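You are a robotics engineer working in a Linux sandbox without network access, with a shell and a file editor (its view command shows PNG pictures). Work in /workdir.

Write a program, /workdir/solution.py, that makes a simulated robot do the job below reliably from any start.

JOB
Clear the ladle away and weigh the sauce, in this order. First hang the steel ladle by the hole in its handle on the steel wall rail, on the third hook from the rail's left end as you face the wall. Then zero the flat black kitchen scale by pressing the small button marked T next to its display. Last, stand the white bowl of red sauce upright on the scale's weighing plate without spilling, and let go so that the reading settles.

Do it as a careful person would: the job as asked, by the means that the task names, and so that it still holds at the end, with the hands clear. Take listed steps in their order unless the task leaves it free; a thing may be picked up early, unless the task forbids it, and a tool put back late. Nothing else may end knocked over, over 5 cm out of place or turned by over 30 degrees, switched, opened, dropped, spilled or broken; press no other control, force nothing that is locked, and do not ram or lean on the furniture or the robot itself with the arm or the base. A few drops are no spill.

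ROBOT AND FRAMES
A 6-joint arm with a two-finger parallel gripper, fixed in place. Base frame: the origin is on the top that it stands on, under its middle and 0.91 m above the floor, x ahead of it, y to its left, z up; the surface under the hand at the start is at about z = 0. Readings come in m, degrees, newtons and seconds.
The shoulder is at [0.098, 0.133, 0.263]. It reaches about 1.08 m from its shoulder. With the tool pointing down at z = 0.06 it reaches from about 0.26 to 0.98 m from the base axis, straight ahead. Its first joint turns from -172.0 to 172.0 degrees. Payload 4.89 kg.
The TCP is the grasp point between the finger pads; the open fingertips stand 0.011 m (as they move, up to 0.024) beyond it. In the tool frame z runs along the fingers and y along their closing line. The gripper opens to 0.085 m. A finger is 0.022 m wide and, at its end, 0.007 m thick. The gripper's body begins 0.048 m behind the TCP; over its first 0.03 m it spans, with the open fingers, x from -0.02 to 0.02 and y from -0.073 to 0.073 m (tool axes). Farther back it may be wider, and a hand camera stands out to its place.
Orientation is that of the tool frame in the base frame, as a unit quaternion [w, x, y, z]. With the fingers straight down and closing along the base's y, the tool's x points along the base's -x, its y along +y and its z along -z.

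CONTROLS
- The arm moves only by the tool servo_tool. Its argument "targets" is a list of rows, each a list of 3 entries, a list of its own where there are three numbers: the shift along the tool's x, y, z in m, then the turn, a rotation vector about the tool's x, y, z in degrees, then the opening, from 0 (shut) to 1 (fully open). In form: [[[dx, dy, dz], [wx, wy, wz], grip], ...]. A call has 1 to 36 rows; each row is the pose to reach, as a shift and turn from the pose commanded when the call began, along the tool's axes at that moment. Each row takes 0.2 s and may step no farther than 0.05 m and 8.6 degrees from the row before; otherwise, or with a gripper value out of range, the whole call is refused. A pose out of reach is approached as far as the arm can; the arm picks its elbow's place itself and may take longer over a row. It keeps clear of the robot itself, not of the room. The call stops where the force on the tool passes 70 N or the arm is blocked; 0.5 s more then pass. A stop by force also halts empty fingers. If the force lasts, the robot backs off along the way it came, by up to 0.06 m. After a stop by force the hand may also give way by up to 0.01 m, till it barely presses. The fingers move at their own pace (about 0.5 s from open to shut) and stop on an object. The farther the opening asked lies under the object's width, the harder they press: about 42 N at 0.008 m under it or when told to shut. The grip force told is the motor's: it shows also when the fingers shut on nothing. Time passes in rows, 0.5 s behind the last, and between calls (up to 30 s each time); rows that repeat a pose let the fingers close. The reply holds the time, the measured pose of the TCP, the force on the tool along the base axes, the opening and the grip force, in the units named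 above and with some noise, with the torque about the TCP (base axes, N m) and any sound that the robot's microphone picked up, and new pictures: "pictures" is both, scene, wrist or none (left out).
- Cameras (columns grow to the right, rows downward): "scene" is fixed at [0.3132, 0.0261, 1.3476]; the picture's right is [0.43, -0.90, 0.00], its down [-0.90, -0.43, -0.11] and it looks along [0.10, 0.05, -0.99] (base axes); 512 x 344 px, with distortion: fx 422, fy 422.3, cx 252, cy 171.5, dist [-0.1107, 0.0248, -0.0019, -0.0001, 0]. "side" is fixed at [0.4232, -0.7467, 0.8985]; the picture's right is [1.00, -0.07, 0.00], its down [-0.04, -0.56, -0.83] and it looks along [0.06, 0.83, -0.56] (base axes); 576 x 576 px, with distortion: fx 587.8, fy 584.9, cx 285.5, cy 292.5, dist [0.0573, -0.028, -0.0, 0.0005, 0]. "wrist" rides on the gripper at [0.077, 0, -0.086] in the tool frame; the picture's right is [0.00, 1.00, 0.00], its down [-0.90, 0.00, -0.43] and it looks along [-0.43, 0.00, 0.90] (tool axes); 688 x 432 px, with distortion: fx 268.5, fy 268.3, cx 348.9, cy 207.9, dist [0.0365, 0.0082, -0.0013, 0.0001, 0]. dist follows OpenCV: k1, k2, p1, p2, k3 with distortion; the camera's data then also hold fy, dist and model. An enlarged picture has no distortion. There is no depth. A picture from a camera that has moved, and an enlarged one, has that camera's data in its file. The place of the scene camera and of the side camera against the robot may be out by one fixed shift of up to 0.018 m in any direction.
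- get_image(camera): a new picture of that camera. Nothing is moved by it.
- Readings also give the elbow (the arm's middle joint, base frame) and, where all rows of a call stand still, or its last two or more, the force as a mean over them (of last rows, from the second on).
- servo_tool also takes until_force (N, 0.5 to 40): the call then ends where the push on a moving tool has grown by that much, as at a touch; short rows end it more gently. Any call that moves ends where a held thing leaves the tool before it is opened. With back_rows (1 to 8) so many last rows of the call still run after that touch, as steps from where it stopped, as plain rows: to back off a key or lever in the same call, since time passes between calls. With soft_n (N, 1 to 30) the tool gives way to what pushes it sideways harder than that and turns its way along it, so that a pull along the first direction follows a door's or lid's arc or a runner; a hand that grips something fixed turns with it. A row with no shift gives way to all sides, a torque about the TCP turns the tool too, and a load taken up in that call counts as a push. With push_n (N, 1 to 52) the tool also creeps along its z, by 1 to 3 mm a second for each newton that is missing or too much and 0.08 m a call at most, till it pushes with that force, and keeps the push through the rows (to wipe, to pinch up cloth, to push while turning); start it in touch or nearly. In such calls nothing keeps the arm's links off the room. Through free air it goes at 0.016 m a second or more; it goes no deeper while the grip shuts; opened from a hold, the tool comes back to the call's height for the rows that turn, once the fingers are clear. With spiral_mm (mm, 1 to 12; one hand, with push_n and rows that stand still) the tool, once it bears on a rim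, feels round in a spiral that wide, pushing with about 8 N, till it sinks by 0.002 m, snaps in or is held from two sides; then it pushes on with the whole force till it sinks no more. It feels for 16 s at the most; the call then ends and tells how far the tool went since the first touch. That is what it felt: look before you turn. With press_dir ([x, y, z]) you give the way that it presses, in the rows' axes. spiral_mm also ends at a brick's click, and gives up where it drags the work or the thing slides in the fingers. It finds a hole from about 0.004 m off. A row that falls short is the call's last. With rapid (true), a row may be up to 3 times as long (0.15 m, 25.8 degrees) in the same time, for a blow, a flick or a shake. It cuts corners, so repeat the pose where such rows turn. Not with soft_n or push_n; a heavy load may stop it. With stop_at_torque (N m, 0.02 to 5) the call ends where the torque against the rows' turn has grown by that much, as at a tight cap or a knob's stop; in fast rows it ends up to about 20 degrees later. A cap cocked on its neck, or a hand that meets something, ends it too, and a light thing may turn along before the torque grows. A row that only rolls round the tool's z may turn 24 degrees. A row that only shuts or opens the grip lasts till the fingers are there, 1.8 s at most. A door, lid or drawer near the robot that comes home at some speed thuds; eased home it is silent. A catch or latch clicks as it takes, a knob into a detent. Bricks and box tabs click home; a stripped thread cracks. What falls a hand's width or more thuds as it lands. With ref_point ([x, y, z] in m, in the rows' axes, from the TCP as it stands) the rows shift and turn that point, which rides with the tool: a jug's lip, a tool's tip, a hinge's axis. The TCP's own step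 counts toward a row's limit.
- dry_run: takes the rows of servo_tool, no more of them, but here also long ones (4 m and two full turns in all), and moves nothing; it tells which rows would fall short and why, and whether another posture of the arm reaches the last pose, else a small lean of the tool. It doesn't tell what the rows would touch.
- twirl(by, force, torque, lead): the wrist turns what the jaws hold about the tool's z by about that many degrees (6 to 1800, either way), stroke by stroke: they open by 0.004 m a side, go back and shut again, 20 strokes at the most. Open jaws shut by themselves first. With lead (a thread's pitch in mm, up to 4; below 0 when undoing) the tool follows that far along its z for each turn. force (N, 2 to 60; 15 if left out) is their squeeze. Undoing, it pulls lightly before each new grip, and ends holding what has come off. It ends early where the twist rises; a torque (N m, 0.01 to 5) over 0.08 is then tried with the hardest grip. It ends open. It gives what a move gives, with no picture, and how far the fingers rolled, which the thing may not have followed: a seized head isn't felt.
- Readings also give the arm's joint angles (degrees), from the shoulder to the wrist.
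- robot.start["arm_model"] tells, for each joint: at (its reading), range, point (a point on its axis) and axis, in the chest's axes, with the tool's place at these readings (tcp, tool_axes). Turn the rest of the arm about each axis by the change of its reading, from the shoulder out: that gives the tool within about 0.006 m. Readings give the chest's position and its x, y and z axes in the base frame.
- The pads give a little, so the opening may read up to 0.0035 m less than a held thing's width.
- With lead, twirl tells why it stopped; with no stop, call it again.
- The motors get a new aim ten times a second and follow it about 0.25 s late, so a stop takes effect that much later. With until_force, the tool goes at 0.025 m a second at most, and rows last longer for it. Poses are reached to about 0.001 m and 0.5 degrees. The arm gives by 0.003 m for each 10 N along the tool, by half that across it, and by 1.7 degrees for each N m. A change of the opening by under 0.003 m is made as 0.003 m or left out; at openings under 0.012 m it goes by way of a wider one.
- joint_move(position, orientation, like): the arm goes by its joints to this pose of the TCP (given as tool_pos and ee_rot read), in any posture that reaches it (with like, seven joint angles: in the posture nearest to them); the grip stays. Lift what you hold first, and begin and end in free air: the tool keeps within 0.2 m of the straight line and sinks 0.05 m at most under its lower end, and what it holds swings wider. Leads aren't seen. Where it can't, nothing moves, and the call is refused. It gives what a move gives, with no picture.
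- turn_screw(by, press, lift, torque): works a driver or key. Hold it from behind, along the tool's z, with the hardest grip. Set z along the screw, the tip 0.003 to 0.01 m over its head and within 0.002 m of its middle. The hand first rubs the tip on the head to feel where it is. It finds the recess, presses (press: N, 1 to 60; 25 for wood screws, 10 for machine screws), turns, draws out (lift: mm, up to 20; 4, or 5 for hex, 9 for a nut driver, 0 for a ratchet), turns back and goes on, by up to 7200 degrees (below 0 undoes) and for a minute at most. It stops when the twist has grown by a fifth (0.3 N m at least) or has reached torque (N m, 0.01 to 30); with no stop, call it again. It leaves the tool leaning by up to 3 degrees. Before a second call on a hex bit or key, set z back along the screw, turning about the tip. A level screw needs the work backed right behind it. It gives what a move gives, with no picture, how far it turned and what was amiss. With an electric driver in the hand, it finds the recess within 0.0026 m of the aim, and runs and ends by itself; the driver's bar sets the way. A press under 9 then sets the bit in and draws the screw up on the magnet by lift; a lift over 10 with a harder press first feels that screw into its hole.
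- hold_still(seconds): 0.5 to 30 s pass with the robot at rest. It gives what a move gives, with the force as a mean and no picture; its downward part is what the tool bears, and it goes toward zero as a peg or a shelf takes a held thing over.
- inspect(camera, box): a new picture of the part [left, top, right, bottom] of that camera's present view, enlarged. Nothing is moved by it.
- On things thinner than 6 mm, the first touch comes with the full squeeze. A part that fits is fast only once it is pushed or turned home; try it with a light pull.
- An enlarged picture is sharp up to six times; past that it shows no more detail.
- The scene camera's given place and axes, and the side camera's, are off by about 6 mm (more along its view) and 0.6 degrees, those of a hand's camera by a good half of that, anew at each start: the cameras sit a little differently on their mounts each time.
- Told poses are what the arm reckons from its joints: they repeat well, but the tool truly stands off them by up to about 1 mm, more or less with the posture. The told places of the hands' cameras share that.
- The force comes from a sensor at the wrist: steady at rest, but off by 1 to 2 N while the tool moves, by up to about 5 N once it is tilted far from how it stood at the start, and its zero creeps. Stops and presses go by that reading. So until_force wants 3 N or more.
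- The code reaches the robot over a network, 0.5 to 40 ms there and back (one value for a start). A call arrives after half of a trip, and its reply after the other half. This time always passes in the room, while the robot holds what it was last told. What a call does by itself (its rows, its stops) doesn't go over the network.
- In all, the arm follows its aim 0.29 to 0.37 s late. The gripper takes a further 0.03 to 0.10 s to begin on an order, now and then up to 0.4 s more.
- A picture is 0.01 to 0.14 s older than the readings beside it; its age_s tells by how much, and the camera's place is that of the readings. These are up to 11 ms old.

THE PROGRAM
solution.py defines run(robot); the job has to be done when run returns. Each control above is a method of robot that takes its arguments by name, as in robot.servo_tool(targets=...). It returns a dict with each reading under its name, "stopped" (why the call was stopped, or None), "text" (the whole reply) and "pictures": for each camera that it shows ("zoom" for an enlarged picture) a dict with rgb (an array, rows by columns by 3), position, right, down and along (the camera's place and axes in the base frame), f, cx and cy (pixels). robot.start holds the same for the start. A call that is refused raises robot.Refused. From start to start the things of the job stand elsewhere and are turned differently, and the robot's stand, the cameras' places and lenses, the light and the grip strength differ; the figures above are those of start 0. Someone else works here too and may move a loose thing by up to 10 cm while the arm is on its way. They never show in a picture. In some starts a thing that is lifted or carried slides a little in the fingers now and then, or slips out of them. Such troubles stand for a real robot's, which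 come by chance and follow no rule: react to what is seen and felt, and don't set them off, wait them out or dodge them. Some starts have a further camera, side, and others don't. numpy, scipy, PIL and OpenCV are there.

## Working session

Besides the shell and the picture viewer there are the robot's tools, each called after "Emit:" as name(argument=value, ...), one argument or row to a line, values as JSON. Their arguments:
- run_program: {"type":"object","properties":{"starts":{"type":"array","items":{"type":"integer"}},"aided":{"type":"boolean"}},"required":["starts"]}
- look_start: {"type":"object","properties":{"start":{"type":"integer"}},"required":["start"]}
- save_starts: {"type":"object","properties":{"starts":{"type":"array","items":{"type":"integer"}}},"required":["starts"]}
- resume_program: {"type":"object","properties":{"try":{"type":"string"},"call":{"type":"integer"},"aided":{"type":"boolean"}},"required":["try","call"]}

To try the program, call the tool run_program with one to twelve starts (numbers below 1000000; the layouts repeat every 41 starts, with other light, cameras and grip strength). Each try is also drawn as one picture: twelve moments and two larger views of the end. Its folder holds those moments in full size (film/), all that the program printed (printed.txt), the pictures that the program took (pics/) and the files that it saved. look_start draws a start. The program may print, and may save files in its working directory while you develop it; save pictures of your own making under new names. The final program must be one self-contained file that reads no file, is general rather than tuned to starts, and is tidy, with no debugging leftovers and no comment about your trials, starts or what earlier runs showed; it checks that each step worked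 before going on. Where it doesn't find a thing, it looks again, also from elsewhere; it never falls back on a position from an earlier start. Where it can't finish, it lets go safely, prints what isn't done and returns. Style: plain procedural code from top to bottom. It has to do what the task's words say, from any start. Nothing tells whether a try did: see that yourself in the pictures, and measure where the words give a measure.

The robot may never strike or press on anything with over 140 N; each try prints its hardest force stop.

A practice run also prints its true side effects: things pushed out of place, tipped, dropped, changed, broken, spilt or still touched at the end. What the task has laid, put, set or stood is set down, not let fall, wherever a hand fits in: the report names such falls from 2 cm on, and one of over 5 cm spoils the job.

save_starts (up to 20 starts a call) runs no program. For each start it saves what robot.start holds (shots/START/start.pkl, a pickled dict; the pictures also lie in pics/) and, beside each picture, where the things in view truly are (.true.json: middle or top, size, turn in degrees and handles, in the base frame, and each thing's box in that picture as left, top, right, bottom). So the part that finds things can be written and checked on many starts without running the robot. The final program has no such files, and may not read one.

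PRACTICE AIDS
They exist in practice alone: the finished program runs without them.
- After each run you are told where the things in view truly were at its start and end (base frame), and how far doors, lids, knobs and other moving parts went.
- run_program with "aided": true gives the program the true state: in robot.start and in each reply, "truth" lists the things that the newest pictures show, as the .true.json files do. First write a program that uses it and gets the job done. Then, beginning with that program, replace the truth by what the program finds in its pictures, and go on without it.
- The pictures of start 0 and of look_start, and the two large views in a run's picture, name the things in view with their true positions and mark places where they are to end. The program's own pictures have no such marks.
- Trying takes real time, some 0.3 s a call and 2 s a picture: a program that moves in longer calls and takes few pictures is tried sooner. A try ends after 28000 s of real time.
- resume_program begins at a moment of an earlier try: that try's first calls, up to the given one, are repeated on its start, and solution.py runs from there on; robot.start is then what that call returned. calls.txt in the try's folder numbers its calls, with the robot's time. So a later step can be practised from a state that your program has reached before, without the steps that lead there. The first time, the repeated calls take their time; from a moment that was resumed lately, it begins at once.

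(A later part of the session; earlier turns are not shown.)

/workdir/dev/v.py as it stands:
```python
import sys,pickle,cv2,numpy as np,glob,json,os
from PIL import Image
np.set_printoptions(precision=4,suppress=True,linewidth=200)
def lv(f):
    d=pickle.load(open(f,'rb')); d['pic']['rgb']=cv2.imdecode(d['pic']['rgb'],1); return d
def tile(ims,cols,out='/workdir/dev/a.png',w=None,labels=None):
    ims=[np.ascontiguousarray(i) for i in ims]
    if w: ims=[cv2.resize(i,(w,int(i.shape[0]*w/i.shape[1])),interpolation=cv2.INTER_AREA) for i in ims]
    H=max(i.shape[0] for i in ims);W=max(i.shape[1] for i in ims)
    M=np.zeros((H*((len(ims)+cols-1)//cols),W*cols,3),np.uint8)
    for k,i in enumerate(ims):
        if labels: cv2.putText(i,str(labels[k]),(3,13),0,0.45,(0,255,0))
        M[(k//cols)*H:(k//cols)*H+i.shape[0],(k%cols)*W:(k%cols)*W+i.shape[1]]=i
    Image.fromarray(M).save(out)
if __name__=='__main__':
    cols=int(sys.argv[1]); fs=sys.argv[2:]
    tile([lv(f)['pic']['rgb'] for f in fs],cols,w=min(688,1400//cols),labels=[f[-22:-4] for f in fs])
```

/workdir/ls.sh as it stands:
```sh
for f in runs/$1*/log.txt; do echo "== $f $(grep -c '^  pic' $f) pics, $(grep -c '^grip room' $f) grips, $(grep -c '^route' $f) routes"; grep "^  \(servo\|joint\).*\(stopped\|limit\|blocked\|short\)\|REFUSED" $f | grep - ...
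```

Emit:
run_program(
  starts=[315,326,337,348,359,370,381,392,403,414,425,436],
  aided=true,
)

```text
start 315: the program ran to its end; ended at 282 s after 136 calls; force stops 0; side effects: none; picture: runs/044_start315/film.png
truly, at the start (base frame, m): sauce ladle middle [0.326, 0.063, 0.03], turned -42.0 degrees; third utensil rail hook top [0.35, 0.289, 0.515], turned 0.0 degrees; kitchen scale tare button middle [0.804, -0.186, 0.019], slid to -0.0 (shut 0.0, open 0.002); small bowl middle [0.358, -0.202, 0.034], turned 162.0 degrees; kitchen scale pan top [0.749, -0.082, 0.018], turned 0.0 degrees; left wall cupboard door middle [0.6, 0.027, 0.969], turned to 0.0 degrees (shut 0.0, open 108.0)
truly, at the end (base frame, m): sauce ladle middle [0.36, 0.292, 0.421], turned 138.0 degrees; third utensil rail hook top [0.35, 0.289, 0.515], turned 0.0 degrees; kitchen scale tare button middle [0.804, -0.186, 0.019], slid to -0.0 (shut 0.0, open 0.002); small bowl middle [0.746, -0.079, 0.052], turned -161.0 degrees; kitchen scale pan top [0.749, -0.082, 0.018], turned 0.0 degrees; kitchen scale middle [0.749, -0.1, 0.009], turned 0.0 degrees; blender speed dial middle [0.75, 0.115, 0.085], turned to 0.0 degrees (shut 0.0, open 120.0); blender jug middle [0.775, 0.208, 0.253], turned 0.0 degrees; blender lid middle [0.75, 0.208, 0.362], turned 0.0 degrees; blender middle [0.75, 0.208, 0.075], turned 0.0 degrees; stand mixer beater middle [1.06, -0.002, 0.131], turned to 0.0 degrees (shut 0.0, open 180.0); mixer bowl middle [1.078, -0.002, 0.116], turned 0.0 degrees; stand mixer head middle [1.06, 0.079, 0.286], turned to 0.0 degrees (shut 0.0, open 50.0); kitchen unit cupboard drawer middle [0.887, -0.025, -0.132], slid to 0.0 (shut 0.0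, open 0.475); stand mixer middle [1.06, 0.068, 0.112], turned 0.0 degrees
truly, parts that move: kitchen scale tare button slides from 0 (shut) to 2 (open) mm: -0 at the start, -0 to 1.7 on the way, -0 at the end; left wall cupboard door turns from 0 (shut) to 108 (open) degrees: 0 at the start, 0 to 0 on the way, 0 at the end; top kitchen unit drawer slides from 0 (shut) to 475 (open) mm: 0 at the start, 0 to 0 on the way, 0 at the end; spray bottle trigger turns from 0 (shut) to 20 (open) degrees: -0 at the start, -0 to -0 on the way, -0 at the end; blender drive turns from 0 (shut) to 180 (open) degrees: -0 at the start, -0 to -0 on the way, -0 at the end; blender speed dial turns from 0 (shut) to 120 (open) degrees: 0 at the start, 0 to 0 on the way, 0 at the end; second kitchen unit drawer slides from 0 (shut) to 475 (open) mm: 0 at the start, 0 to 0 on the way, 0 at the end; stand mixer beater turns from 0 (shut) to 180 (open) degrees: 0 at the start, 0 to 0 on the way, 0 at the end
Done: the ladle hangs on the third hook, the scale was zeroed, and the bowl stands on it.

start 326: the program ran to its end; ended at 196 s after 87 calls; force stops 0; side effects: none; picture: runs/044_start326/film.png
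truly, at the start (base frame, m): sauce ladle middle [0.483, 0.005, 0.03], turned 119.0 degrees; third utensil rail hook top [0.4, 0.289, 0.515], turned 0.0 degrees; kitchen scale tare button middle [0.755, -0.186, 0.019], slid to -0.0 (shut 0.0, open 0.002); small bowl middle [0.304, -0.062, 0.034], turned 78.0 degrees; kitchen scale pan top [0.7, -0.082, 0.018], turned 0.0 degrees
truly, at the end (base frame, m): sauce ladle middle [0.391, 0.293, 0.42], turned 25.0 degrees; third utensil rail hook top [0.4, 0.289, 0.515], turned 0.0 degrees; kitchen scale tare button middle [0.755, -0.186, 0.019], slid to -0.0 (shut 0.0, open 0.002); small bowl middle [0.702, -0.08, 0.052], turned 37.0 degrees; kitchen scale pan top [0.7, -0.082, 0.018], turned 0.0 degrees; kitchen scale middle [0.7, -0.1, 0.009], turned 0.0 degrees; blender speed dial middle [0.8, 0.115, 0.085], turned to 0.0 degrees (shut 0.0, open 120.0); blender jug middle [0.825, 0.208, 0.253], turned 0.0 degrees; blender drive middle [0.8, 0.208, 0.147], turned to -0.0 degrees (shut 0.0, open 180.0); blender lid middle [0.8, 0.208, 0.362], turned 0.0 degrees; blender middle [0.8, 0.208, 0.075], turned 0.0 degrees; kitchen unit cupboard drawer middle [0.937, -0.025, -0.132], slid to 0.0 (shut 0.0, open 0.475); stand mixer beater middle [1.11, -0.002, 0.131], turned to 0.0 degrees (shut 0.0, open 180.0); mixer bowl middle [1.128, -0.002, 0.116], turned 0.0 degrees
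truly, parts that move: kitchen scale tare button slides from 0 (shut) to 2 (open) mm: -0 at the start, -0 to 1.7 on the way, -0 at the end; top kitchen unit drawer slides from 0 (shut) to 475 (open) mm: 0 at the start, 0 to 0 on the way, 0 at the end; blender speed dial turns from 0 (shut) to 120 (open) degrees: 0 at the start, 0 to 0 on the way, 0 at the end; blender drive turns from 0 (shut) to 180 (open) degrees: -0 at the start, -0 to -0 on the way, -0 at the end; second kitchen unit drawer slides from 0 (shut) to 475 (open) mm: 0 at the start, 0 to 0 on the way, 0 at the end; kitchen unit cupboard drawer slides from 0 (shut) to 475 (open) mm: 0 at the start, 0 to 0 on the way, 0 at the end; stand mixer beater turns from 0 (shut) to 180 (open) degrees: 0 at the start, 0 to 0 on the way, 0 at the end
Done: the ladle hangs on the third hook, the scale was zeroed, and the bowl stands on it.

start 337: the program ran to its end; ended at 850 s after 235 calls; force stops 0; side effects: none; picture: runs/044_start337/film.png
truly, at the start (base frame, m): sauce ladle middle [0.426, 0.146, 0.03], turned -139.0 degrees; third utensil rail hook top [0.4, 0.289, 0.515], turned 0.0 degrees; kitchen scale tare button middle [0.868, -0.186, 0.019], slid to -0.0 (shut 0.0, open 0.002); small bowl middle [0.571, -0.067, 0.034], turned 166.0 degrees; kitchen scale pan top [0.813, -0.082, 0.018], turned 0.0 degrees; left wall cupboard door middle [0.65, 0.027, 0.969], turned to 0.0 degrees (shut 0.0, open 108.0)
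truly, at the end (base frame, m): sauce ladle middle [0.392, 0.294, 0.42], turned 23.0 degrees; third utensil rail hook top [0.4, 0.289, 0.515], turned 0.0 degrees; kitchen scale tare button middle [0.868, -0.186, 0.019], slid to -0.0 (shut 0.0, open 0.002); small bowl middle [0.81, -0.077, 0.052], turned 174.0 degrees; kitchen scale pan top [0.813, -0.082, 0.018], turned 0.0 degrees; kitchen scale middle [0.813, -0.1, 0.009], turned 0.0 degrees; blender speed dial middle [0.8, 0.115, 0.085], turned to 0.0 degrees (shut 0.0, open 120.0); blender jug middle [0.825, 0.208, 0.253], turned 0.0 degrees; blender drive middle [0.8, 0.208, 0.147], turned to -0.0 degrees (shut 0.0, open 180.0); blender lid middle [0.8, 0.208, 0.362], turned 0.0 degrees; blender middle [0.8, 0.208, 0.075], turned 0.0 degrees; stand mixer beater middle [1.11, -0.002, 0.131], turned to 0.0 degrees (shut 0.0, open 180.0); mixer bowl middle [1.128, -0.002, 0.116], turned 0.0 degrees; stand mixer head middle [1.11, 0.079, 0.286], turned to 0.0 degrees (shut 0.0, open 50.0); kitchen unit cupboard drawer middle [0.937, -0.025, -0.132], slid to 0.0 (shut 0.0, open 0.475); stand mixer middle [1.11, 0.068, 0.112], turned 0.0 degrees
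truly, parts that move: kitchen scale tare button slides from 0 (shut) to 2 (open) mm: -0 at the start, -0 to 1.5 on the way, -0 at the end; left wall cupboard door turns from 0 (shut) to 108 (open) degrees: 0 at the start, 0 to 0 on the way, 0 at the end; blender drive turns from 0 (shut) to 180 (open) degrees: -0 at the start, -0 to -0 on the way, -0 at the end; top kitchen unit drawer slides from 0 (shut) to 475 (open) mm: 0 at the start, 0 to 0 on the way, 0 at the end; blender speed dial turns from 0 (shut) to 120 (open) degrees: 0 at the start, 0 to 0 on the way, 0 at the end; second kitchen unit drawer slides from 0 (shut) to 475 (open) mm: 0 at the start, 0 to 0 on the way, 0 at the end; spray bottle trigger turns from 0 (shut) to 20 (open) degrees: -0 at the start, -0 to -0 on the way, -0 at the end; kitchen unit cupboard drawer slides from 0 (shut) to 475 (open) mm: 0 at the start, 0 to 0 on the way, 0 at the end
Done: the ladle hangs on the third hook, the scale was zeroed, and the bowl stands on it.

start 348: the program ran to its end; ended at 157 s after 76 calls; force stops 0; side effects: none; picture: runs/044_start348/film.png
truly, at the start (base frame, m): sauce ladle middle [0.525, 0.183, 0.03], turned 18.0 degrees; third utensil rail hook top [0.4, 0.339, 0.515], turned 0.0 degrees; kitchen scale tare button middle [0.753, -0.136, 0.019], slid to -0.0 (shut 0.0, open 0.002); small bowl middle [0.365, -0.055, 0.034], turned -79.0 degrees; kitchen scale pan top [0.698, -0.032, 0.018], turned 0.0 degrees; left wall cupboard door middle [0.65, 0.077, 0.969], turned to 0.0 degrees (shut 0.0, open 108.0)
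truly, at the end (base frame, m): sauce ladle middle [0.389, 0.342, 0.42], turned 21.0 degrees; third utensil rail hook top [0.4, 0.339, 0.515], turned 0.0 degrees; kitchen scale tare button middle [0.753, -0.136, 0.019], slid to -0.0 (shut 0.0, open 0.002); small bowl middle [0.699, -0.028, 0.052], turned -79.0 degrees; kitchen scale pan top [0.698, -0.032, 0.018], turned 0.0 degrees; kitchen scale middle [0.698, -0.05, 0.009], turned 0.0 degrees; blender speed dial middle [0.8, 0.165, 0.085], turned to 0.0 degrees (shut 0.0, open 120.0); blender jug middle [0.825, 0.258, 0.253], turned 0.0 degrees; blender drive middle [0.8, 0.258, 0.147], turned to -0.0 degrees (shut 0.0, open 180.0); blender lid middle [0.8, 0.258, 0.362], turned 0.0 degrees; blender middle [0.8, 0.258, 0.075], turned 0.0 degrees; stand mixer beater middle [1.11, 0.048, 0.131], turned to 0.0 degrees (shut 0.0, open 180.0); kitchen unit cupboard drawer middle [0.937, 0.025, -0.132], slid to 0.0 (shut 0.0, open 0.475); mixer bowl middle [1.128, 0.048, 0.116], turned 0.0 degrees; stand mixer head middle [1.11, 0.129, 0.286], turned to 0.0 degrees (shut 0.0, open 50.0)
truly, parts that move: kitchen scale tare button slides from 0 (shut) to 2 (open) mm: -0 at the start, -0 to 1.8 on the way, -0 at the end; left wall cupboard door turns from 0 (shut) to 108 (open) degrees: 0 at the start, 0 to 0 on the way, 0 at the end; blender drive turns from 0 (shut) to 180 (open) degrees: -0 at the start, -0 to -0 on the way, -0 at the end; blender speed dial turns from 0 (shut) to 120 (open) degrees: 0 at the start, 0 to 0 on the way, 0 at the end; top kitchen unit drawer slides from 0 (shut) to 475 (open) mm: 0 at the start, 0 to 0 on the way, 0 at the end; second kitchen unit drawer slides from 0 (shut) to 475 (open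) mm: 0 at the start, 0 to 0 on the way, 0 at the end; stand mixer beater turns from 0 (shut) to 180 (open) degrees: 0 at the start, 0 to 0 on the way, 0 at the end; kitchen unit cupboard drawer slides from 0 (shut) to 475 (open) mm: 0 at the start, 0 to 0 on the way, 0 at the end
Done: the ladle hangs on the third hook, the scale was zeroed, and the bowl stands on it.

start 359: the program ran to its end; ended at 235 s after 122 calls; force stops 0; side effects: none; picture: runs/044_start359/film.png
truly, at the start (base frame, m): sauce ladle middle [0.531, 0.318, 0.03], turned 27.0 degrees; third utensil rail hook top [0.35, 0.339, 0.515], turned 0.0 degrees; kitchen scale tare button middle [0.755, -0.078, 0.019], slid to -0.0 (shut 0.0, open 0.002); small bowl middle [0.461, -0.068, 0.034], turned -57.0 degrees; kitchen scale pan top [0.7, 0.026, 0.018], turned 0.0 degrees; blender lid middle [0.75, 0.258, 0.362], turned 0.0 degrees
truly, at the end (base frame, m): sauce ladle middle [0.359, 0.345, 0.42], turned 138.0 degrees; third utensil rail hook top [0.35, 0.339, 0.515], turned 0.0 degrees; kitchen scale tare button middle [0.755, -0.078, 0.019], slid to -0.0 (shut 0.0, open 0.002); small bowl middle [0.702, 0.027, 0.052], turned -60.0 degrees; kitchen scale pan top [0.7, 0.026, 0.018], turned 0.0 degrees; blender speed dial middle [0.75, 0.165, 0.085], turned to 0.0 degrees (shut 0.0, open 120.0); blender jug middle [0.775, 0.258, 0.253], turned 0.0 degrees; kitchen scale middle [0.7, 0.008, 0.009], turned 0.0 degrees; blender drive middle [0.75, 0.258, 0.147], turned to -0.0 degrees (shut 0.0, open 180.0); blender lid middle [0.75, 0.258, 0.362], turned 0.0 degrees; blender middle [0.75, 0.258, 0.075], turned 0.0 degrees; stand mixer head middle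 [1.06, 0.129, 0.286], turned to 0.0 degrees (shut 0.0, open 50.0); stand mixer beater middle [1.06, 0.048, 0.131], turned to 0.0 degrees (shut 0.0, open 180.0); mixer bowl middle [1.078, 0.048, 0.116], turned 0.0 degrees; kitchen unit cupboard drawer middle [0.887, 0.025, -0.132], slid to 0.0 (shut 0.0, open 0.475); stand mixer middle [1.06, 0.118, 0.112], turned 0.0 degrees
truly, parts that move: kitchen scale tare button slides from 0 (shut) to 2 (open) mm: -0 at the start, -0 to 1.7 on the way, -0 at the end; left wall cupboard door turns from 0 (shut) to 108 (open) degrees: 0 at the start, 0 to 0 on the way, 0 at the end; spray bottle trigger turns from 0 (shut) to 20 (open) degrees: -0 at the start, -0 to -0 on the way, -0 at the end; wall cupboard light button slides from 0 (shut) to 2 (open) mm: -0 at the start, -0 to -0 on the way, -0 at the end; blender drive turns from 0 (shut) to 180 (open) degrees: -0 at the start, -0 to -0 on the way, -0 at the end; blender speed dial turns from 0 (shut) to 120 (open) degrees: 0 at the start, 0 to 0 on the way, 0 at the end; top kitchen unit drawer slides from 0 (shut) to 475 (open) mm: 0 at the start, 0 to 0 on the way, 0 at the end; second kitchen unit drawer slides from 0 (shut) to 475 (open) mm: 0 at the start, 0 to 0 on the way, 0 at the end
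Done: the ladle hangs on the third hook, the scale was zeroed, and the bowl stands on it.

start 370: the program ran to its end; ended at 202 s after 90 calls; force stops 0; side effects: none; picture: runs/044_start370/film.png
truly, at the start (base frame, m): sauce ladle middle [0.563, 0.084, 0.03], turned -114.0 degrees; kitchen scale tare button middle [0.934, -0.186, 0.019], slid to -0.0 (shut 0.0, open 0.002); small bowl middle [0.59, -0.198, 0.034], turned -76.0 degrees; kitchen scale pan top [0.879, -0.082, 0.018], turned 0.0 degrees
truly, at the end (base frame, m): sauce ladle middle [0.391, 0.295, 0.42], turned 35.0 degrees; kitchen scale tare button middle [0.934, -0.186, 0.019], slid to -0.0 (shut 0.0, open 0.002); small bowl middle [0.878, -0.079, 0.052], turned -97.0 degrees; kitchen scale pan top [0.879, -0.082, 0.018], turned 0.0 degrees; blender speed dial middle [0.8, 0.115, 0.085], turned to 0.0 degrees (shut 0.0, open 120.0); kitchen scale middle [0.879, -0.1, 0.009], turned 0.0 degrees; blender jug middle [0.825, 0.208, 0.253], turned 0.0 degrees; blender drive middle [0.8, 0.208, 0.147], turned to -0.0 degrees (shut 0.0, open 180.0); blender lid middle [0.8, 0.208, 0.362], turned 0.0 degrees; blender middle [0.8, 0.208, 0.075], turned 0.0 degrees; stand mixer beater middle [1.11, -0.002, 0.131], turned to 0.0 degrees (shut 0.0, open 180.0); stand mixer head middle [1.11, 0.079, 0.286], turned to 0.0 degrees (shut 0.0, open 50.0); mixer bowl middle [1.128, -0.002, 0.116], turned 0.0 degrees; stand mixer middle [1.11, 0.068, 0.112], turned 0.0 degrees; kitchen unit cupboard drawer middle [0.937, -0.025, -0.132], slid to 0.0 (shut 0.0, open 0.475)
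truly, parts that move: kitchen scale tare button slides from 0 (shut) to 2 (open) mm: -0 at the start, -0 to 1.5 on the way, -0 at the end; blender speed dial turns from 0 (shut) to 120 (open) degrees: 0 at the start, 0 to 0 on the way, 0 at the end; blender drive turns from 0 (shut) to 180 (open) degrees: -0 at the start, -0 to -0 on the way, -0 at the end; top kitchen unit drawer slides from 0 (shut) to 475 (open) mm: 0 at the start, 0 to 0 on the way, 0 at the end; kitchen unit cupboard drawer slides from 0 (shut) to 475 (open) mm: 0 at the start, 0 to 0 on the way, 0 at the end; second kitchen unit drawer slides from 0 (shut) to 475 (open) mm: 0 at the start, 0 to 0 on the way, 0 at the end; stand mixer head turns from 0 (shut) to 50 (open) degrees: 0 at the start, 0 to 0 on the way, 0 at the end; spray bottle trigger turns from 0 (shut) to 20 (open) degrees: -0 at the start, -0 to -0 on the way, -0 at the end
Done: the ladle hangs on the third hook, the scale was zeroed, and the bowl stands on it.

start 381: the program ran to its end; ended at 221 s after 107 calls; force stops 0; side effects: none; picture: runs/044_start381/film.png
truly, at the start (base frame, m): sauce ladle middle [0.251, 0.077, 0.03], turned -73.0 degrees; third utensil rail hook top [0.4, 0.389, 0.515], turned 0.0 degrees; kitchen scale tare button middle [0.741, -0.086, 0.019], slid to -0.0 (shut 0.0, open 0.002); small bowl middle [0.44, 0.06, 0.034], turned -26.0 degrees; kitchen scale pan top [0.686, 0.018, 0.018], turned 0.0 degrees
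truly, at the end (base frame, m): sauce ladle middle [0.409, 0.392, 0.42], turned 146.0 degrees; third utensil rail hook top [0.4, 0.389, 0.515], turned 0.0 degrees; kitchen scale tare button middle [0.741, -0.086, 0.019], slid to -0.0 (shut 0.0, open 0.002); small bowl middle [0.683, 0.02, 0.052], turned -24.0 degrees; kitchen scale pan top [0.686, 0.018, 0.018], turned 0.0 degrees; kitchen scale middle [0.686, 0.0, 0.009], turned 0.0 degrees; blender speed dial middle [0.8, 0.215, 0.085], turned to 0.0 degrees (shut 0.0, open 120.0); blender jug middle [0.825, 0.308, 0.253], turned 0.0 degrees; blender drive middle [0.8, 0.308, 0.147], turned to -0.0 degrees (shut 0.0, open 180.0); blender lid middle [0.8, 0.308, 0.362], turned 0.0 degrees; blender middle [0.8, 0.308, 0.075], turned 0.0 degrees; stand mixer beater middle [1.11, 0.098, 0.131], turned to 0.0 degrees (shut 0.0, open 180.0); kitchen unit cupboard drawer middle [0.937, 0.075, -0.132], slid to 0.0 (shut 0.0, open 0.475); stand mixer head middle [1.11, 0.179, 0.286], turned to 0.0 degrees (shut 0.0, open 50.0); mixer bowl middle [1.128, 0.098, 0.116], turned 0.0 degrees
truly, parts that move: kitchen scale tare button slides from 0 (shut) to 2 (open) mm: -0 at the start, -0 to 1.6 on the way, -0 at the end; top kitchen unit drawer slides from 0 (shut) to 475 (open) mm: 0 at the start, 0 to 0 on the way, 0 at the end; blender speed dial turns from 0 (shut) to 120 (open) degrees: 0 at the start, 0 to 0 on the way, 0 at the end; blender drive turns from 0 (shut) to 180 (open) degrees: -0 at the start, -0 to -0 on the way, -0 at the end; second kitchen unit drawer slides from 0 (shut) to 475 (open) mm: 0 at the start, 0 to 0 on the way, 0 at the end; kitchen unit cupboard drawer slides from 0 (shut) to 475 (open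) mm: 0 at the start, 0 to 0 on the way, 0 at the end; stand mixer beater turns from 0 (shut) to 180 (open) degrees: 0 at the start, 0 to 0 on the way, 0 at the end; stand mixer head turns from 0 (shut) to 50 (open) degrees: 0 at the start, 0 to 0 on the way, 0 at the end
Done: the ladle hangs on the third hook, the scale was zeroed, and the bowl stands on it.

start 392: the program ran to its end; ended at 197 s after 87 calls; force stops 0; side effects: none; picture: runs/044_start392/film.png
truly, at the start (base frame, m): sauce ladle middle [0.595, -0.026, 0.03], turned -93.0 degrees; third utensil rail hook top [0.35, 0.339, 0.515], turned 0.0 degrees; kitchen scale tare button middle [0.853, -0.136, 0.019], slid to -0.0 (shut 0.0, open 0.002); small bowl middle [0.389, -0.093, 0.034], turned -63.0 degrees; kitchen scale pan top [0.798, -0.032, 0.018], turned 0.0 degrees
truly, at the end (base frame, m): sauce ladle middle [0.361, 0.342, 0.42], turned 144.0 degrees; third utensil rail hook top [0.35, 0.339, 0.515], turned 0.0 degrees; kitchen scale tare button middle [0.853, -0.136, 0.019], slid to -0.0 (shut 0.0, open 0.002); small bowl middle [0.796, -0.029, 0.052], turned -52.0 degrees; kitchen scale pan top [0.798, -0.032, 0.018], turned 0.0 degrees; blender speed dial middle [0.75, 0.165, 0.085], turned to 0.0 degrees (shut 0.0, open 120.0); kitchen scale middle [0.798, -0.05, 0.009], turned 0.0 degrees; blender jug middle [0.775, 0.258, 0.253], turned 0.0 degrees; blender drive middle [0.75, 0.258, 0.147], turned to -0.0 degrees (shut 0.0, open 180.0); blender lid middle [0.75, 0.258, 0.362], turned 0.0 degrees; blender middle [0.75, 0.258, 0.075], turned 0.0 degrees; stand mixer beater middle [1.06, 0.048, 0.131], turned to 0.0 degrees (shut 0.0, open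 180.0); mixer bowl middle [1.078, 0.048, 0.116], turned 0.0 degrees; stand mixer head middle [1.06, 0.129, 0.286], turned to 0.0 degrees (shut 0.0, open 50.0); stand mixer middle [1.06, 0.118, 0.112], turned 0.0 degrees; kitchen unit cupboard drawer middle [0.887, 0.025, -0.132], slid to 0.0 (shut 0.0, open 0.475)
truly, parts that move: kitchen scale tare button slides from 0 (shut) to 2 (open) mm: -0 at the start, -0 to 1.6 on the way, -0 at the end; spray bottle trigger turns from 0 (shut) to 20 (open) degrees: -0 at the start, -0 to -0 on the way, -0 at the end; blender speed dial turns from 0 (shut) to 120 (open) degrees: 0 at the start, 0 to 0 on the way, 0 at the end; blender drive turns from 0 (shut) to 180 (open) degrees: -0 at the start, -0 to -0 on the way, -0 at the end; kitchen unit cupboard drawer slides from 0 (shut) to 475 (open) mm: 0 at the start, 0 to 0 on the way, 0 at the end; top kitchen unit drawer slides from 0 (shut) to 475 (open) mm: 0 at the start, 0 to 0 on the way, 0 at the end; second kitchen unit drawer slides from 0 (shut) to 475 (open) mm: 0 at the start, 0 to 0 on the way, 0 at the end; stand mixer beater turns from 0 (shut) to 180 (open) degrees: 0 at the start, 0 to 0 on the way, 0 at the end
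Done: the ladle hangs on the third hook, the scale was zeroed, and the bowl stands on it.

start 403: the program ran to its end; ended at 187 s after 84 calls; force stops 0; side effects: none; picture: runs/044_start403/film.png
truly, at the start (base frame, m): sauce ladle middle [0.549, 0.269, 0.03], turned 81.0 degrees; third utensil rail hook top [0.35, 0.339, 0.515], turned 0.0 degrees; kitchen scale tare button middle [0.831, -0.136, 0.019], slid to -0.0 (shut 0.0, open 0.002); small bowl middle [0.401, -0.08, 0.034], turned -138.0 degrees; kitchen scale pan top [0.776, -0.032, 0.018], turned 0.0 degrees
truly, at the end (base frame, m): sauce ladle middle [0.341, 0.346, 0.42], turned 35.0 degrees; third utensil rail hook top [0.35, 0.339, 0.515], turned 0.0 degrees; kitchen scale tare button middle [0.831, -0.136, 0.019], slid to -0.0 (shut 0.0, open 0.002); small bowl middle [0.773, -0.03, 0.052], turned -94.0 degrees; kitchen scale pan top [0.776, -0.032, 0.018], turned 0.0 degrees; blender speed dial middle [0.75, 0.165, 0.085], turned to 0.0 degrees (shut 0.0, open 120.0); kitchen scale middle [0.776, -0.05, 0.009], turned 0.0 degrees; blender jug middle [0.775, 0.258, 0.253], turned 0.0 degrees; blender lid middle [0.75, 0.258, 0.362], turned 0.0 degrees; blender middle [0.75, 0.258, 0.075], turned 0.0 degrees; stand mixer beater middle [1.06, 0.048, 0.131], turned to 0.0 degrees (shut 0.0, open 180.0); mixer bowl middle [1.078, 0.048, 0.116], turned 0.0 degrees; stand mixer head middle [1.06, 0.129, 0.286], turned to 0.0 degrees (shut 0.0, open 50.0); kitchen unit cupboard drawer middle [0.887, 0.025, -0.132], slid to 0.0 (shut 0.0, open 0.475); stand mixer middle [1.06, 0.118, 0.112], turned 0.0 degrees
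truly, parts that move: kitchen scale tare button slides from 0 (shut) to 2 (open) mm: -0 at the start, -0 to 1.7 on the way, -0 at the end; left wall cupboard door turns from 0 (shut) to 108 (open) degrees: 0 at the start, 0 to 0 on the way, 0 at the end; blender drive turns from 0 (shut) to 180 (open) degrees: -0 at the start, -0 to -0 on the way, -0 at the end; blender speed dial turns from 0 (shut) to 120 (open) degrees: 0 at the start, 0 to 0 on the way, 0 at the end; top kitchen unit drawer slides from 0 (shut) to 475 (open) mm: 0 at the start, 0 to 0 on the way, 0 at the end; kitchen unit cupboard drawer slides from 0 (shut) to 475 (open) mm: 0 at the start, 0 to 0 on the way, 0 at the end; second kitchen unit drawer slides from 0 (shut) to 475 (open) mm: 0 at the start, 0 to 0 on the way, 0 at the end; spray bottle trigger turns from 0 (shut) to 20 (open) degrees: -0 at the start, -0 to -0 on the way, -0 at the end
Done: the ladle hangs on the third hook, the scale was zeroed, and the bowl stands on it.

start 414: the program ran to its end; ended at 168 s after 81 calls; force stops 0; side effects: none; picture: runs/044_start414/film.png
truly, at the start (base frame, m): sauce ladle middle [0.535, 0.143, 0.03], turned -113.0 degrees; third utensil rail hook top [0.4, 0.289, 0.515], turned 0.0 degrees; kitchen scale tare button middle [0.759, -0.186, 0.019], slid to -0.0 (shut 0.0, open 0.002); small bowl middle [0.453, -0.173, 0.034], turned 19.0 degrees; kitchen scale pan top [0.704, -0.082, 0.018], turned 0.0 degrees
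truly, at the end (base frame, m): sauce ladle middle [0.41, 0.29, 0.42], turned 156.0 degrees; third utensil rail hook top [0.4, 0.289, 0.515], turned 0.0 degrees; kitchen scale tare button middle [0.759, -0.186, 0.019], slid to -0.0 (shut 0.0, open 0.002); small bowl middle [0.708, -0.082, 0.052], turned 20.0 degrees; kitchen scale pan top [0.704, -0.082, 0.018], turned 0.0 degrees; kitchen scale middle [0.704, -0.1, 0.009], turned 0.0 degrees; blender speed dial middle [0.8, 0.115, 0.085], turned to 0.0 degrees (shut 0.0, open 120.0); blender jug middle [0.825, 0.208, 0.253], turned 0.0 degrees; blender drive middle [0.8, 0.208, 0.147], turned to -0.0 degrees (shut 0.0, open 180.0); blender lid middle [0.8, 0.208, 0.362], turned 0.0 degrees; blender middle [0.8, 0.208, 0.075], turned 0.0 degrees; stand mixer beater middle [1.11, -0.002, 0.131], turned to 0.0 degrees (shut 0.0, open 180.0); mixer bowl middle [1.128, -0.002, 0.116], turned 0.0 degrees; stand mixer head middle [1.11, 0.079, 0.286], turned to 0.0 degrees (shut 0.0, open 50.0); kitchen unit cupboard drawer middle [0.937, -0.025, -0.132], slid to 0.0 (shut 0.0, open 0.475)
truly, parts that move: kitchen scale tare button slides from 0 (shut) to 2 (open) mm: -0 at the start, -0 to 1.8 on the way, -0 at the end; left wall cupboard door turns from 0 (shut) to 108 (open) degrees: 0 at the start, 0 to 0 on the way, 0 at the end; blender drive turns from 0 (shut) to 180 (open) degrees: -0 at the start, -0 to -0 on the way, -0 at the end; blender speed dial turns from 0 (shut) to 120 (open) degrees: 0 at the start, 0 to 0 on the way, 0 at the end; top kitchen unit drawer slides from 0 (shut) to 475 (open) mm: 0 at the start, 0 to 0 on the way, 0 at the end; second kitchen unit drawer slides from 0 (shut) to 475 (open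) mm: 0 at the start, 0 to 0 on the way, 0 at the end; kitchen unit cupboard drawer slides from 0 (shut) to 475 (open) mm: 0 at the start, 0 to 0 on the way, 0 at the end; stand mixer beater turns from 0 (shut) to 180 (open) degrees: 0 at the start, 0 to 0 on the way, 0 at the end
Done: the ladle hangs on the third hook, the scale was zeroed, and the bowl stands on it.

start 425: the program ran to its end; ended at 196 s after 90 calls; force stops 0; side effects: none; picture: runs/044_start425/film.png
truly, at the start (base frame, m): sauce ladle middle [0.402, 0.107, 0.03], turned 32.0 degrees; third utensil rail hook top [0.4, 0.289, 0.515], turned 0.0 degrees; kitchen scale tare button middle [0.91, -0.186, 0.019], slid to -0.0 (shut 0.0, open 0.002); small bowl middle [0.509, -0.106, 0.034], turned -131.0 degrees; kitchen scale pan top [0.855, -0.082, 0.018], turned 0.0 degrees
truly, at the end (base frame, m): sauce ladle middle [0.389, 0.294, 0.42], turned 33.0 degrees; third utensil rail hook top [0.4, 0.289, 0.515], turned 0.0 degrees; kitchen scale tare button middle [0.91, -0.186, 0.019], slid to -0.0 (shut 0.0, open 0.002); small bowl middle [0.854, -0.079, 0.052], turned -131.0 degrees; kitchen scale pan top [0.855, -0.082, 0.018], turned 0.0 degrees; kitchen scale middle [0.855, -0.1, 0.009], turned 0.0 degrees; stand mixer beater middle [1.11, -0.002, 0.131], turned to 0.0 degrees (shut 0.0, open 180.0); blender speed dial middle [0.8, 0.115, 0.085], turned to 0.0 degrees (shut 0.0, open 120.0); mixer bowl middle [1.128, -0.002, 0.116], turned 0.0 degrees; stand mixer head middle [1.11, 0.079, 0.286], turned to 0.0 degrees (shut 0.0, open 50.0); blender jug middle [0.825, 0.208, 0.253], turned 0.0 degrees; blender drive middle [0.8, 0.208, 0.147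], turned to -0.0 degrees (shut 0.0, open 180.0); blender lid middle [0.8, 0.208, 0.362], turned 0.0 degrees; stand mixer middle [1.11, 0.068, 0.112], turned 0.0 degrees; blender middle [0.8, 0.208, 0.075], turned 0.0 degrees; kitchen unit cupboard drawer middle [0.937, -0.025, -0.132], slid to 0.0 (shut 0.0, open 0.475)
truly, parts that move: kitchen scale tare button slides from 0 (shut) to 2 (open) mm: -0 at the start, -0 to 1.5 on the way, -0 at the end; top kitchen unit drawer slides from 0 (shut) to 475 (open) mm: 0 at the start, 0 to 0 on the way, 0 at the end; blender speed dial turns from 0 (shut) to 120 (open) degrees: 0 at the start, 0 to 0 on the way, 0 at the end; blender drive turns from 0 (shut) to 180 (open) degrees: -0 at the start, -0 to -0 on the way, -0 at the end; second kitchen unit drawer slides from 0 (shut) to 475 (open) mm: 0 at the start, 0 to 0 on the way, 0 at the end; spray bottle trigger turns from 0 (shut) to 20 (open) degrees: -0 at the start, -0 to -0 on the way, -0 at the end; stand mixer beater turns from 0 (shut) to 180 (open) degrees: 0 at the start, 0 to 0 on the way, 0 at the end; stand mixer head turns from 0 (shut) to 50 (open) degrees: 0 at the start, 0 to 0 on the way, 0 at the end
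Done: the ladle hangs on the third hook, the scale was zeroed, and the bowl stands on it.

start 436: the program ran to its end; ended at 195 s after 100 calls; force stops 0; side effects: none; picture: runs/044_start436/film.png
truly, at the start (base frame, m): sauce ladle middle [0.364, 0.128, 0.03], turned -64.0 degrees; third utensil rail hook top [0.35, 0.289, 0.515], turned 0.0 degrees; kitchen scale tare button middle [0.755, -0.135, 0.019], slid to -0.0 (shut 0.0, open 0.002); small bowl middle [0.431, -0.088, 0.034], turned 84.0 degrees; kitchen scale pan top [0.7, -0.031, 0.018], turned 0.0 degrees; left wall cupboard door middle [0.6, 0.027, 0.969], turned to 0.0 degrees (shut 0.0, open 108.0)
truly, at the end (base frame, m): sauce ladle middle [0.34, 0.294, 0.42], turned 29.0 degrees; third utensil rail hook top [0.35, 0.289, 0.515], turned 0.0 degrees; kitchen scale tare button middle [0.755, -0.135, 0.019], slid to -0.0 (shut 0.0, open 0.002); small bowl middle [0.7, -0.032, 0.052], turned 115.0 degrees; kitchen scale pan top [0.7, -0.031, 0.018], turned 0.0 degrees; blender speed dial middle [0.75, 0.115, 0.085], turned to 0.0 degrees (shut 0.0, open 120.0); kitchen scale middle [0.7, -0.049, 0.009], turned 0.0 degrees; blender jug middle [0.775, 0.208, 0.253], turned 0.0 degrees; blender drive middle [0.75, 0.208, 0.147], turned to -0.0 degrees (shut 0.0, open 180.0); blender lid middle [0.75, 0.208, 0.362], turned 0.0 degrees; blender middle [0.75, 0.208, 0.075], turned 0.0 degrees; stand mixer beater middle [1.06, -0.002, 0.131], turned to 0.0 degrees (shut 0.0, open 180.0); stand mixer head middle [1.06, 0.079, 0.286], turned to 0.0 degrees (shut 0.0, open 50.0); mixer bowl middle [1.078, -0.002, 0.116], turned 0.0 degrees; kitchen unit cupboard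 drawer middle [0.887, -0.025, -0.132], slid to 0.0 (shut 0.0, open 0.475); stand mixer middle [1.06, 0.068, 0.112], turned 0.0 degrees
truly, parts that move: kitchen scale tare button slides from 0 (shut) to 2 (open) mm: -0 at the start, -0 to 1.7 on the way, -0 at the end; left wall cupboard door turns from 0 (shut) to 108 (open) degrees: 0 at the start, 0 to 0 on the way, 0 at the end; blender drive turns from 0 (shut) to 180 (open) degrees: -0 at the start, -0 to -0 on the way, -0 at the end; blender speed dial turns from 0 (shut) to 120 (open) degrees: 0 at the start, 0 to 0 on the way, 0 at the end; stand mixer beater turns from 0 (shut) to 180 (open) degrees: 0 at the start, 0 to 0 on the way, 0 at the end; stand mixer head turns from 0 (shut) to 50 (open) degrees: 0 at the start, 0 to 0 on the way, 0 at the end; kitchen unit cupboard drawer slides from 0 (shut) to 475 (open) mm: 0 at the start, 0 to 0 on the way, 0 at the end
Done: the ladle hangs on the third hook, the scale was zeroed, and the bowl stands on it.
```

```bash
cd /workdir && sh ls.sh 044 | cut -c1-140; grep -n "^ladle\|^grip room\|^rake\|^curl\|^hangs\|left the tool\|limit\|blocked\|^route\|^press\|^bowl\|^scale" runs/044_start337/log.txt | sed 's/\([0-9]\.[0-9][0-9][0-9]\)[0-9]*/\1/g; s/  */ /g' | cut -c1-110 | head -80
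```

```text
== runs/044_start315/log.txt 23 pics, 5 grips, 1 routes
  servo t=68 [0.271 0.22  0.272] [ -5 -20   0 133  82  65  51] w 0.0 F [-0.2, -1.0, 0.5] stopped in row 11: the held thing left the tool; th
== runs/044_start326/log.txt 16 pics, 2 grips, 1 routes
== runs/044_start337/log.txt 39 pics, 10 grips, 1 routes
  servo t=70 [0.513 0.127 0.22 ] [ -5   4   0 120 120  83 -10] w 0.0 F [-0.1, -0.1, 0.0] stopped in row 26: the held thing left the tool; th
  servo t=442 [0.391 0.183 0.242] [-16  -6   0 130  94  57 -15] w 0.0 F [0.1, -1.5, 1.0] stopped in row 10: the held thing left the tool; th
  servo t=532 [0.404 0.2   0.49 ] [-29 -13   0 110  26  32  28] w 0.0 F [2.3, -1.6, -0.6] stopped in row 8: the held thing left the tool; th
== runs/044_start348/log.txt 16 pics, 2 grips, 1 routes
== runs/044_start359/log.txt 23 pics, 5 grips, 1 routes
  servo t=43 [0.492 0.213 0.078] [  0  24   0 122 133  70 -33] w 0.0 F [-0.5, -1.2, -1.2] stopped in row 5: the held thing left the tool; th
  servo t=68 [0.477 0.249 0.129] [ 12  15   0 138 172  84 -17] w 0.0 F [-1.7, 0.9, -0.3] stopped in row 5: the held thing left the tool; the
  servo t=86 [0.451 0.258 0.08 ] [ 15  24   0 142 185  88  -7] w 0.0 F [-1.5, 1.2, 0.3] stopped in row 7: the held thing left the tool; the 
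  servo t=106 [0.441 0.268 0.129] [ 19  14   0 141 175  91   4] w 0.0 F [-1.1, 1.0, 0.5] stopped in row 5: the held thing left the tool; the
== runs/044_start370/log.txt 16 pics, 2 grips, 1 routes
== runs/044_start381/log.txt 20 pics, 4 grips, 1 routes
  servo t=108 [0.297 0.216 0.073] [ 26  11   0 146 151 101 119] w 0.0 F [-0.3, -0.2, -0.6] stopped in row 6: the held thing left the tool; t
== runs/044_start392/log.txt 17 pics, 2 grips, 1 routes
== runs/044_start403/log.txt 16 pics, 2 grips, 1 routes
== runs/044_start414/log.txt 16 pics, 2 grips, 1 routes
== runs/044_start425/log.txt 16 pics, 2 grips, 1 routes
== runs/044_start436/log.txt 18 pics, 3 grips, 1 routes
  servo t=57 [0.331 0.154 0.128] [ 20   1   0 144 139 109 108] w 0.0 F [-0.6, 0.8, 0.8] stopped in row 5: the held thing left the tool; the 
12:ladle [ 0.454 0.172 -138.301 3.219] 0.597
13:grip room False 0.044 1 0 0.0
22:ladle far [ 0.391 0.173 -154.38 -59.401] 0.636
26:ladle [ 0.395 0.174 -155.678 -65.767] 0.607
27:grip room True 0.035 1 0 0
34:curl [ 0.052 -0.015 -0.000 20.202 13.822] 0.465 [ 0.040 -0.078 -0.453]
39: servo t=70 [0.513 0.127 0.22 ] [ -5 4 0 120 120 83 -10] w 0.0 F [-0.1, -0.1, 0.0] stopped in row 26: the h
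44:ladle [ 0.445 0.105 -5.145 70.747] 0.489
48:ladle [ 0.442 0.106 -4.075 64.135] 0.531
49:grip room True 0.040 1 0 0
56:curl [ 0.052 0.013 0.000 19.351 12.508] 0.490 [-0.009 -0.163 -0.455]
76:ladle [ 0.316 0.295 -24.510 65.664] 0.508
80:ladle [ 0.316 0.295 -25.402 62.546] 0.575
81:grip room False 0.015 1 78 7.0
90:ladle far [ 0.578 0.030 -41.825 133.386] 0.260
94:ladle far [ 0.315 0.300 -25.528 57.003] 0.534
98:ladle [ 0.317 0.295 -25.596 62.677] 0.561
99:grip room False 0.016 1 78 7.0
100:rake 0.023 1 2 40 0 180 [0.047 0.054 0.062 0.070]
110:ladle [ 0.318 0.200 24.678 42.452] 0.552
114:ladle [ 0.322 0.200 24.098 38.524] 0.534
115:grip room True 0.024 -1 1 0
125:curl [ 0.056 0.013 0.004 11.620 11.937] 0.554 [-0.134 -0.099 -0.455]
137:curl [ 0.047 0.014 -0.013 23.802 13.080] 0.279 [ 0.001 -0.063 0.022]
143:curl [ 0.047 0.014 -0.014 23.950 12.885] 0.274 [ 0.003 -0.065 0.022]
157:ladle [ 0.414 0.159 37.965 44.420] 0.560
158:grip room True 0.032 1 1 0
165:curl [ 0.054 0.013 0.005 10.980 12.237] 0.561 [-0.037 -0.152 -0.455 ]
168: servo t=442 [0.391 0.183 0.242] [-16 -6 0 130 94 57 -15] w 0.0 F [0.1, -1.5, 1.0] stopped in row 10: the 
173:ladle [ 0.368 0.293 -4.215 -49.860] 0.537
177:ladle [ 0.369 0.292 -3.987 -57.539] 0.547
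178:grip room False 0.014 1 222 18.0
193:ladle [ 0.412 0.141 14.678 -57.821] 0.538
194:grip room True 0.031 1 1 0
201:curl [ 0.054 -0.014 0.005 9.443 12.240] 0.601 [-0.036 -0.174 -0.453]
205: servo t=532 [0.404 0.2 0.49 ] [-29 -13 0 110 26 32 28] w 0.0 F [2.3, -1.6, -0.6] stopped in row 8: the he
211:ladle [ 0.426 0.137 175.413 42.243 ] 0.560
215:ladle [ 0.431 0.141 174.491 38.027 ] 0.470
216:grip room True 0.031 -1 1 0
227:curl [ 0.055 0.012 0.003 9.211 11.891] 0.543 [ 0.086 -0.163 -0.454]
239:curl [ 0.054 0.013 0.003 13.245 12.632] 0.572 [ 0.001 -0.046 0.026]
244:curl [ 0.054 0.013 0.003 12.673 12.763] 0.606 [0.000 0.000 0.027]
249:curl [ 0.054 0.013 0.003 12.688 12.274] 0.490 [-0.000 -0.000 0.003]
256:hangs [190.440 -2.550 6.226 -0.003 -0.000 0.002] 0.506
262:press room 0.040 1 0
266:scale again [-0. -0.001 0.330] 0.556
269:press [ 0.000 0.000 -0.002] True
275:scale under bowl [-0.002 0.002 0.451] 0.716
276:bowl [ 0.570 -0.064 0. ] [ 0.812 -0.079 -0.352]
277:route [285.755 10.640 -7.858 0.129] 0.023 1
281:bowl again [0.000 0.002 0. ] 0.607
289:scale under bowl [ 0.004 0. -0.755] 0.486
300:scale under bowl [-0.001 -0.001 0.290] 0.421
301:bowl [ 0.809 -0.075 0.018 ] [ 0.812 -0.079 -0.352]
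```

View /workdir/runs/044_start337/film.png

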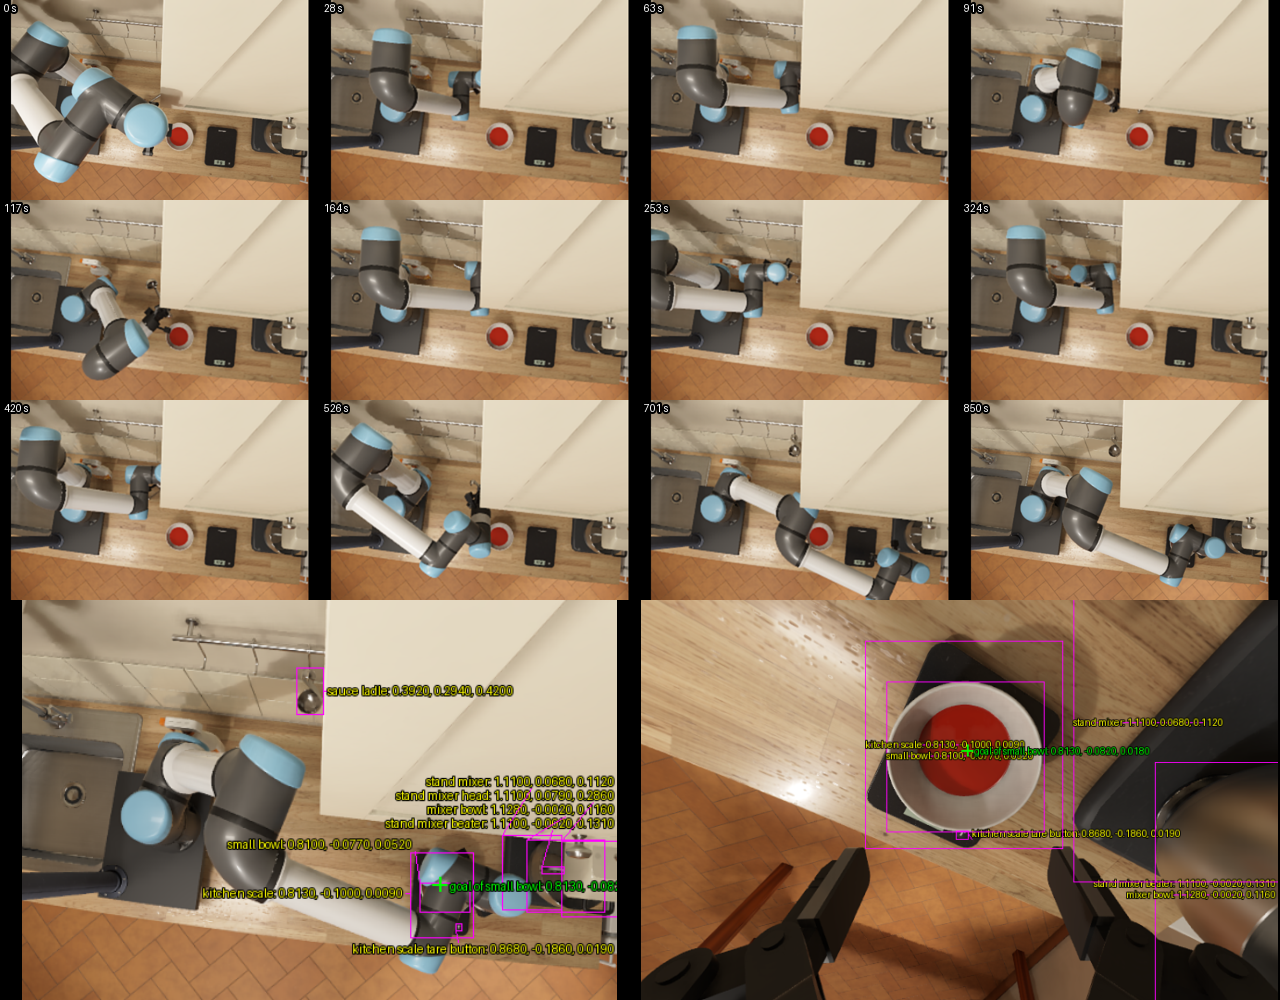

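```bash
cd /workdir && sed -n '57,72p;82,88p;126,146p' runs/044_start337/log.txt | sed 's/\([0-9]\.[0-9][0-9][0-9]\)[0-9]*/\1/g; s/  */ /g' | cut -c1-150; cd dev; python v.py 2 $(for n in $(sed -n '132,143p' ../runs/044_start337/log.txt | grep "pic " | awk '{printf "%02d\n",$2}'); do echo ../runs/044_start337/v$n.pkl; done)
```

```text
 servo t=97 [0.438 0.108 0.129] [ -4 6 0 152 178 90 0] w 0.003 F [0.8, 0.4, -2.3] 
hang room 0.016 -1 0
 servo t=103 [0.492 0.167 0.391] [ -32 9 0 152 233 13 -111] w 0.0 F [2.1, 0.9, -4.7] 
 servo t=107 [0.528 0.094 0.36 ] [ -39 16 0 150 235 15 -115] w 0.0 F [1.8, 1.5, -5.3] 
 joint t=109 [0.439 0.168 0.406] [ -39 16 0 150 234 -15 -115] w 0.0 F [2.3, 0.1, -3.8] 
 servo t=112 [0.478 0.109 0.381] [ -45 22 0 149 234 -12 -120] w 0.0 F [1.8, 0.5, -4.8] 
 servo t=117 [0.495 0.081 0.299] [ -47 42 0 147 248 -10 -141] w 0.0 F [2.4, 1.1, -4.5] 
 servo t=128 [0.396 0.196 0.492] [ -31 2 0 119 248 -32 -160] w 0.0 F [1.4, -0.5, -1.5] 
hang room 0.016 -1 0
 servo t=129 [0.397 0.226 0.492] [ -25 2 0 117 253 -28 -153] w 0.0 F [1.2, -1.0, -1.6] 
 hold_ t=130 [0.397 0.226 0.492] [ -25 2 0 117 253 -28 -153] w 0.0 F [1.2, -0.9, -1.4] 
 hold_ t=131 [0.397 0.226 0.492] [ -25 2 0 117 253 -28 -153] w 0.0 F [1.0, -0.9, -1.6] 
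 servo t=134 [0.397 0.226 0.492] [ -25 2 0 117 253 -28 -153] w 0.085 F [1.1, -1.2, -1.5] 
 servo t=138 [0.36 0.207 0.419] [ -24 27 0 135 232 -44 -133] w 0.085 F [1.1, -1.9, -1.5] 
 servo t=144 [0.468 0.247 0.412] [ -19 22 0 136 215 -15 -119] w 0.085 F [1.5, -0.8, -2.7] 
 joint t=145 [0.568 0.213 0.342] [ -19 22 0 136 215 15 -120] w 0.085 F [1.9, 0.6, -4.1] 
 servo t=175 [0.332 0.234 0.197] [ 8 -15 0 144 131 75 33] w 0.039 F [0.5, -0.3, 0.3] 
 servo t=181 [0.364 0.266 0.071] [ 5 26 0 124 111 64 19] w 0.039 F [0.1, -2.2, 2.2] 
 servo t=184 [0.332 0.286 0.034] [ 8 31 0 128 120 63 21] w 0.039 F [-0.8, -2.6, 1.9] stopped in row 6: the force on the tool changed by as much as was
 servo t=185 [0.332 0.286 0.034] [ 8 31 0 128 120 63 21] w 0.039 F [-0.6, -2.5, 2.1] 
 servo t=189 [0.374 0.26 0.083] [ 4 26 0 122 108 65 18] w 0.039 F [-0.5, -1.8, 1.7] 
 servo t=190 [0.374 0.26 0.083] [ 4 26 0 122 108 65 18] w 0.085 F [-0.4, -2.1, 1.5] 
 servo t=218 [ 0.707 -0.226 0.305] [-40 34 0 66 79 62 42] w 0.085 F [0.7, -0.4, -0.1] 
 servo t=335 [0.32 0.2 0.128] [ 11 11 0 127 -29 -87 168] w 0.003 F [0.6, 0.5, -1.5] 
hang room 0.010 1 0
 servo t=343 [0.278 0.055 0.09 ] [-17 11 0 140 -24 -94 158] w 0.003 F [0.7, 0.1, -0.8] 
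 servo t=364 [0.539 0.165 0.448] [-28 -11 0 120 17 -15 45] w 0.003 F [2.7, 0.7, -4.8] 
 joint t=366 [0.428 0.224 0.455] [-27 -11 0 120 16 15 45] w 0.003 F [2.4, -0.9, -3.0] 
 servo t=369 [0.398 0.198 0.487] [-31 -17 0 113 29 30 8] w 0.003 F [2.0, -0.9, -1.5] 
hang room 0.010 1 0
 servo t=370 [0.397 0.229 0.488] [-26 -19 0 115 33 26 12] w 0.003 F [1.4, -1.3, -1.4] 
 hold_ t=372 [0.397 0.229 0.488] [-26 -19 0 115 33 26 12] w 0.003 F [1.3, -1.5, -2.1] 
 pic 19 hang_ladle>bring_to_hook
hook [ 0.000 -0.000 -0.000] 0.430
curl [ 0.047 0.014 -0.013 23.802 13.080] 0.279 [ 0.001 -0.063 0.022]
hang room 0.011 1 0
 servo t=373 [0.398 0.227 0.488] [-26 -19 0 115 33 26 13] w 0.003 F [1.4, -1.1, -1.6] 
 hold_ t=374 [0.398 0.227 0.488] [-26 -19 0 115 33 26 13] w 0.003 F [1.3, -0.9, -1.9] 
 pic 20 hang_ladle>bring_to_hook
hook [0.000 0. 0. ] 0.428
curl [ 0.047 0.014 -0.014 23.950 12.885] 0.274 [ 0.003 -0.065 0.022]
 servo t=376 [0.398 0.227 0.488] [-26 -19 0 115 33 26 13] w 0.003 F [1.4, -1.0, -1.7] 
 servo t=378 [0.398 0.192 0.488] [-32 -17 0 113 29 31 8] w 0.003 F [1.0, -0.8, -1.6] 
 hold_ t=379 [0.398 0.192 0.488] [-32 -17 0 113 29 31 8] w 0.003 F [1.2, -1.2, -1.4] 
```

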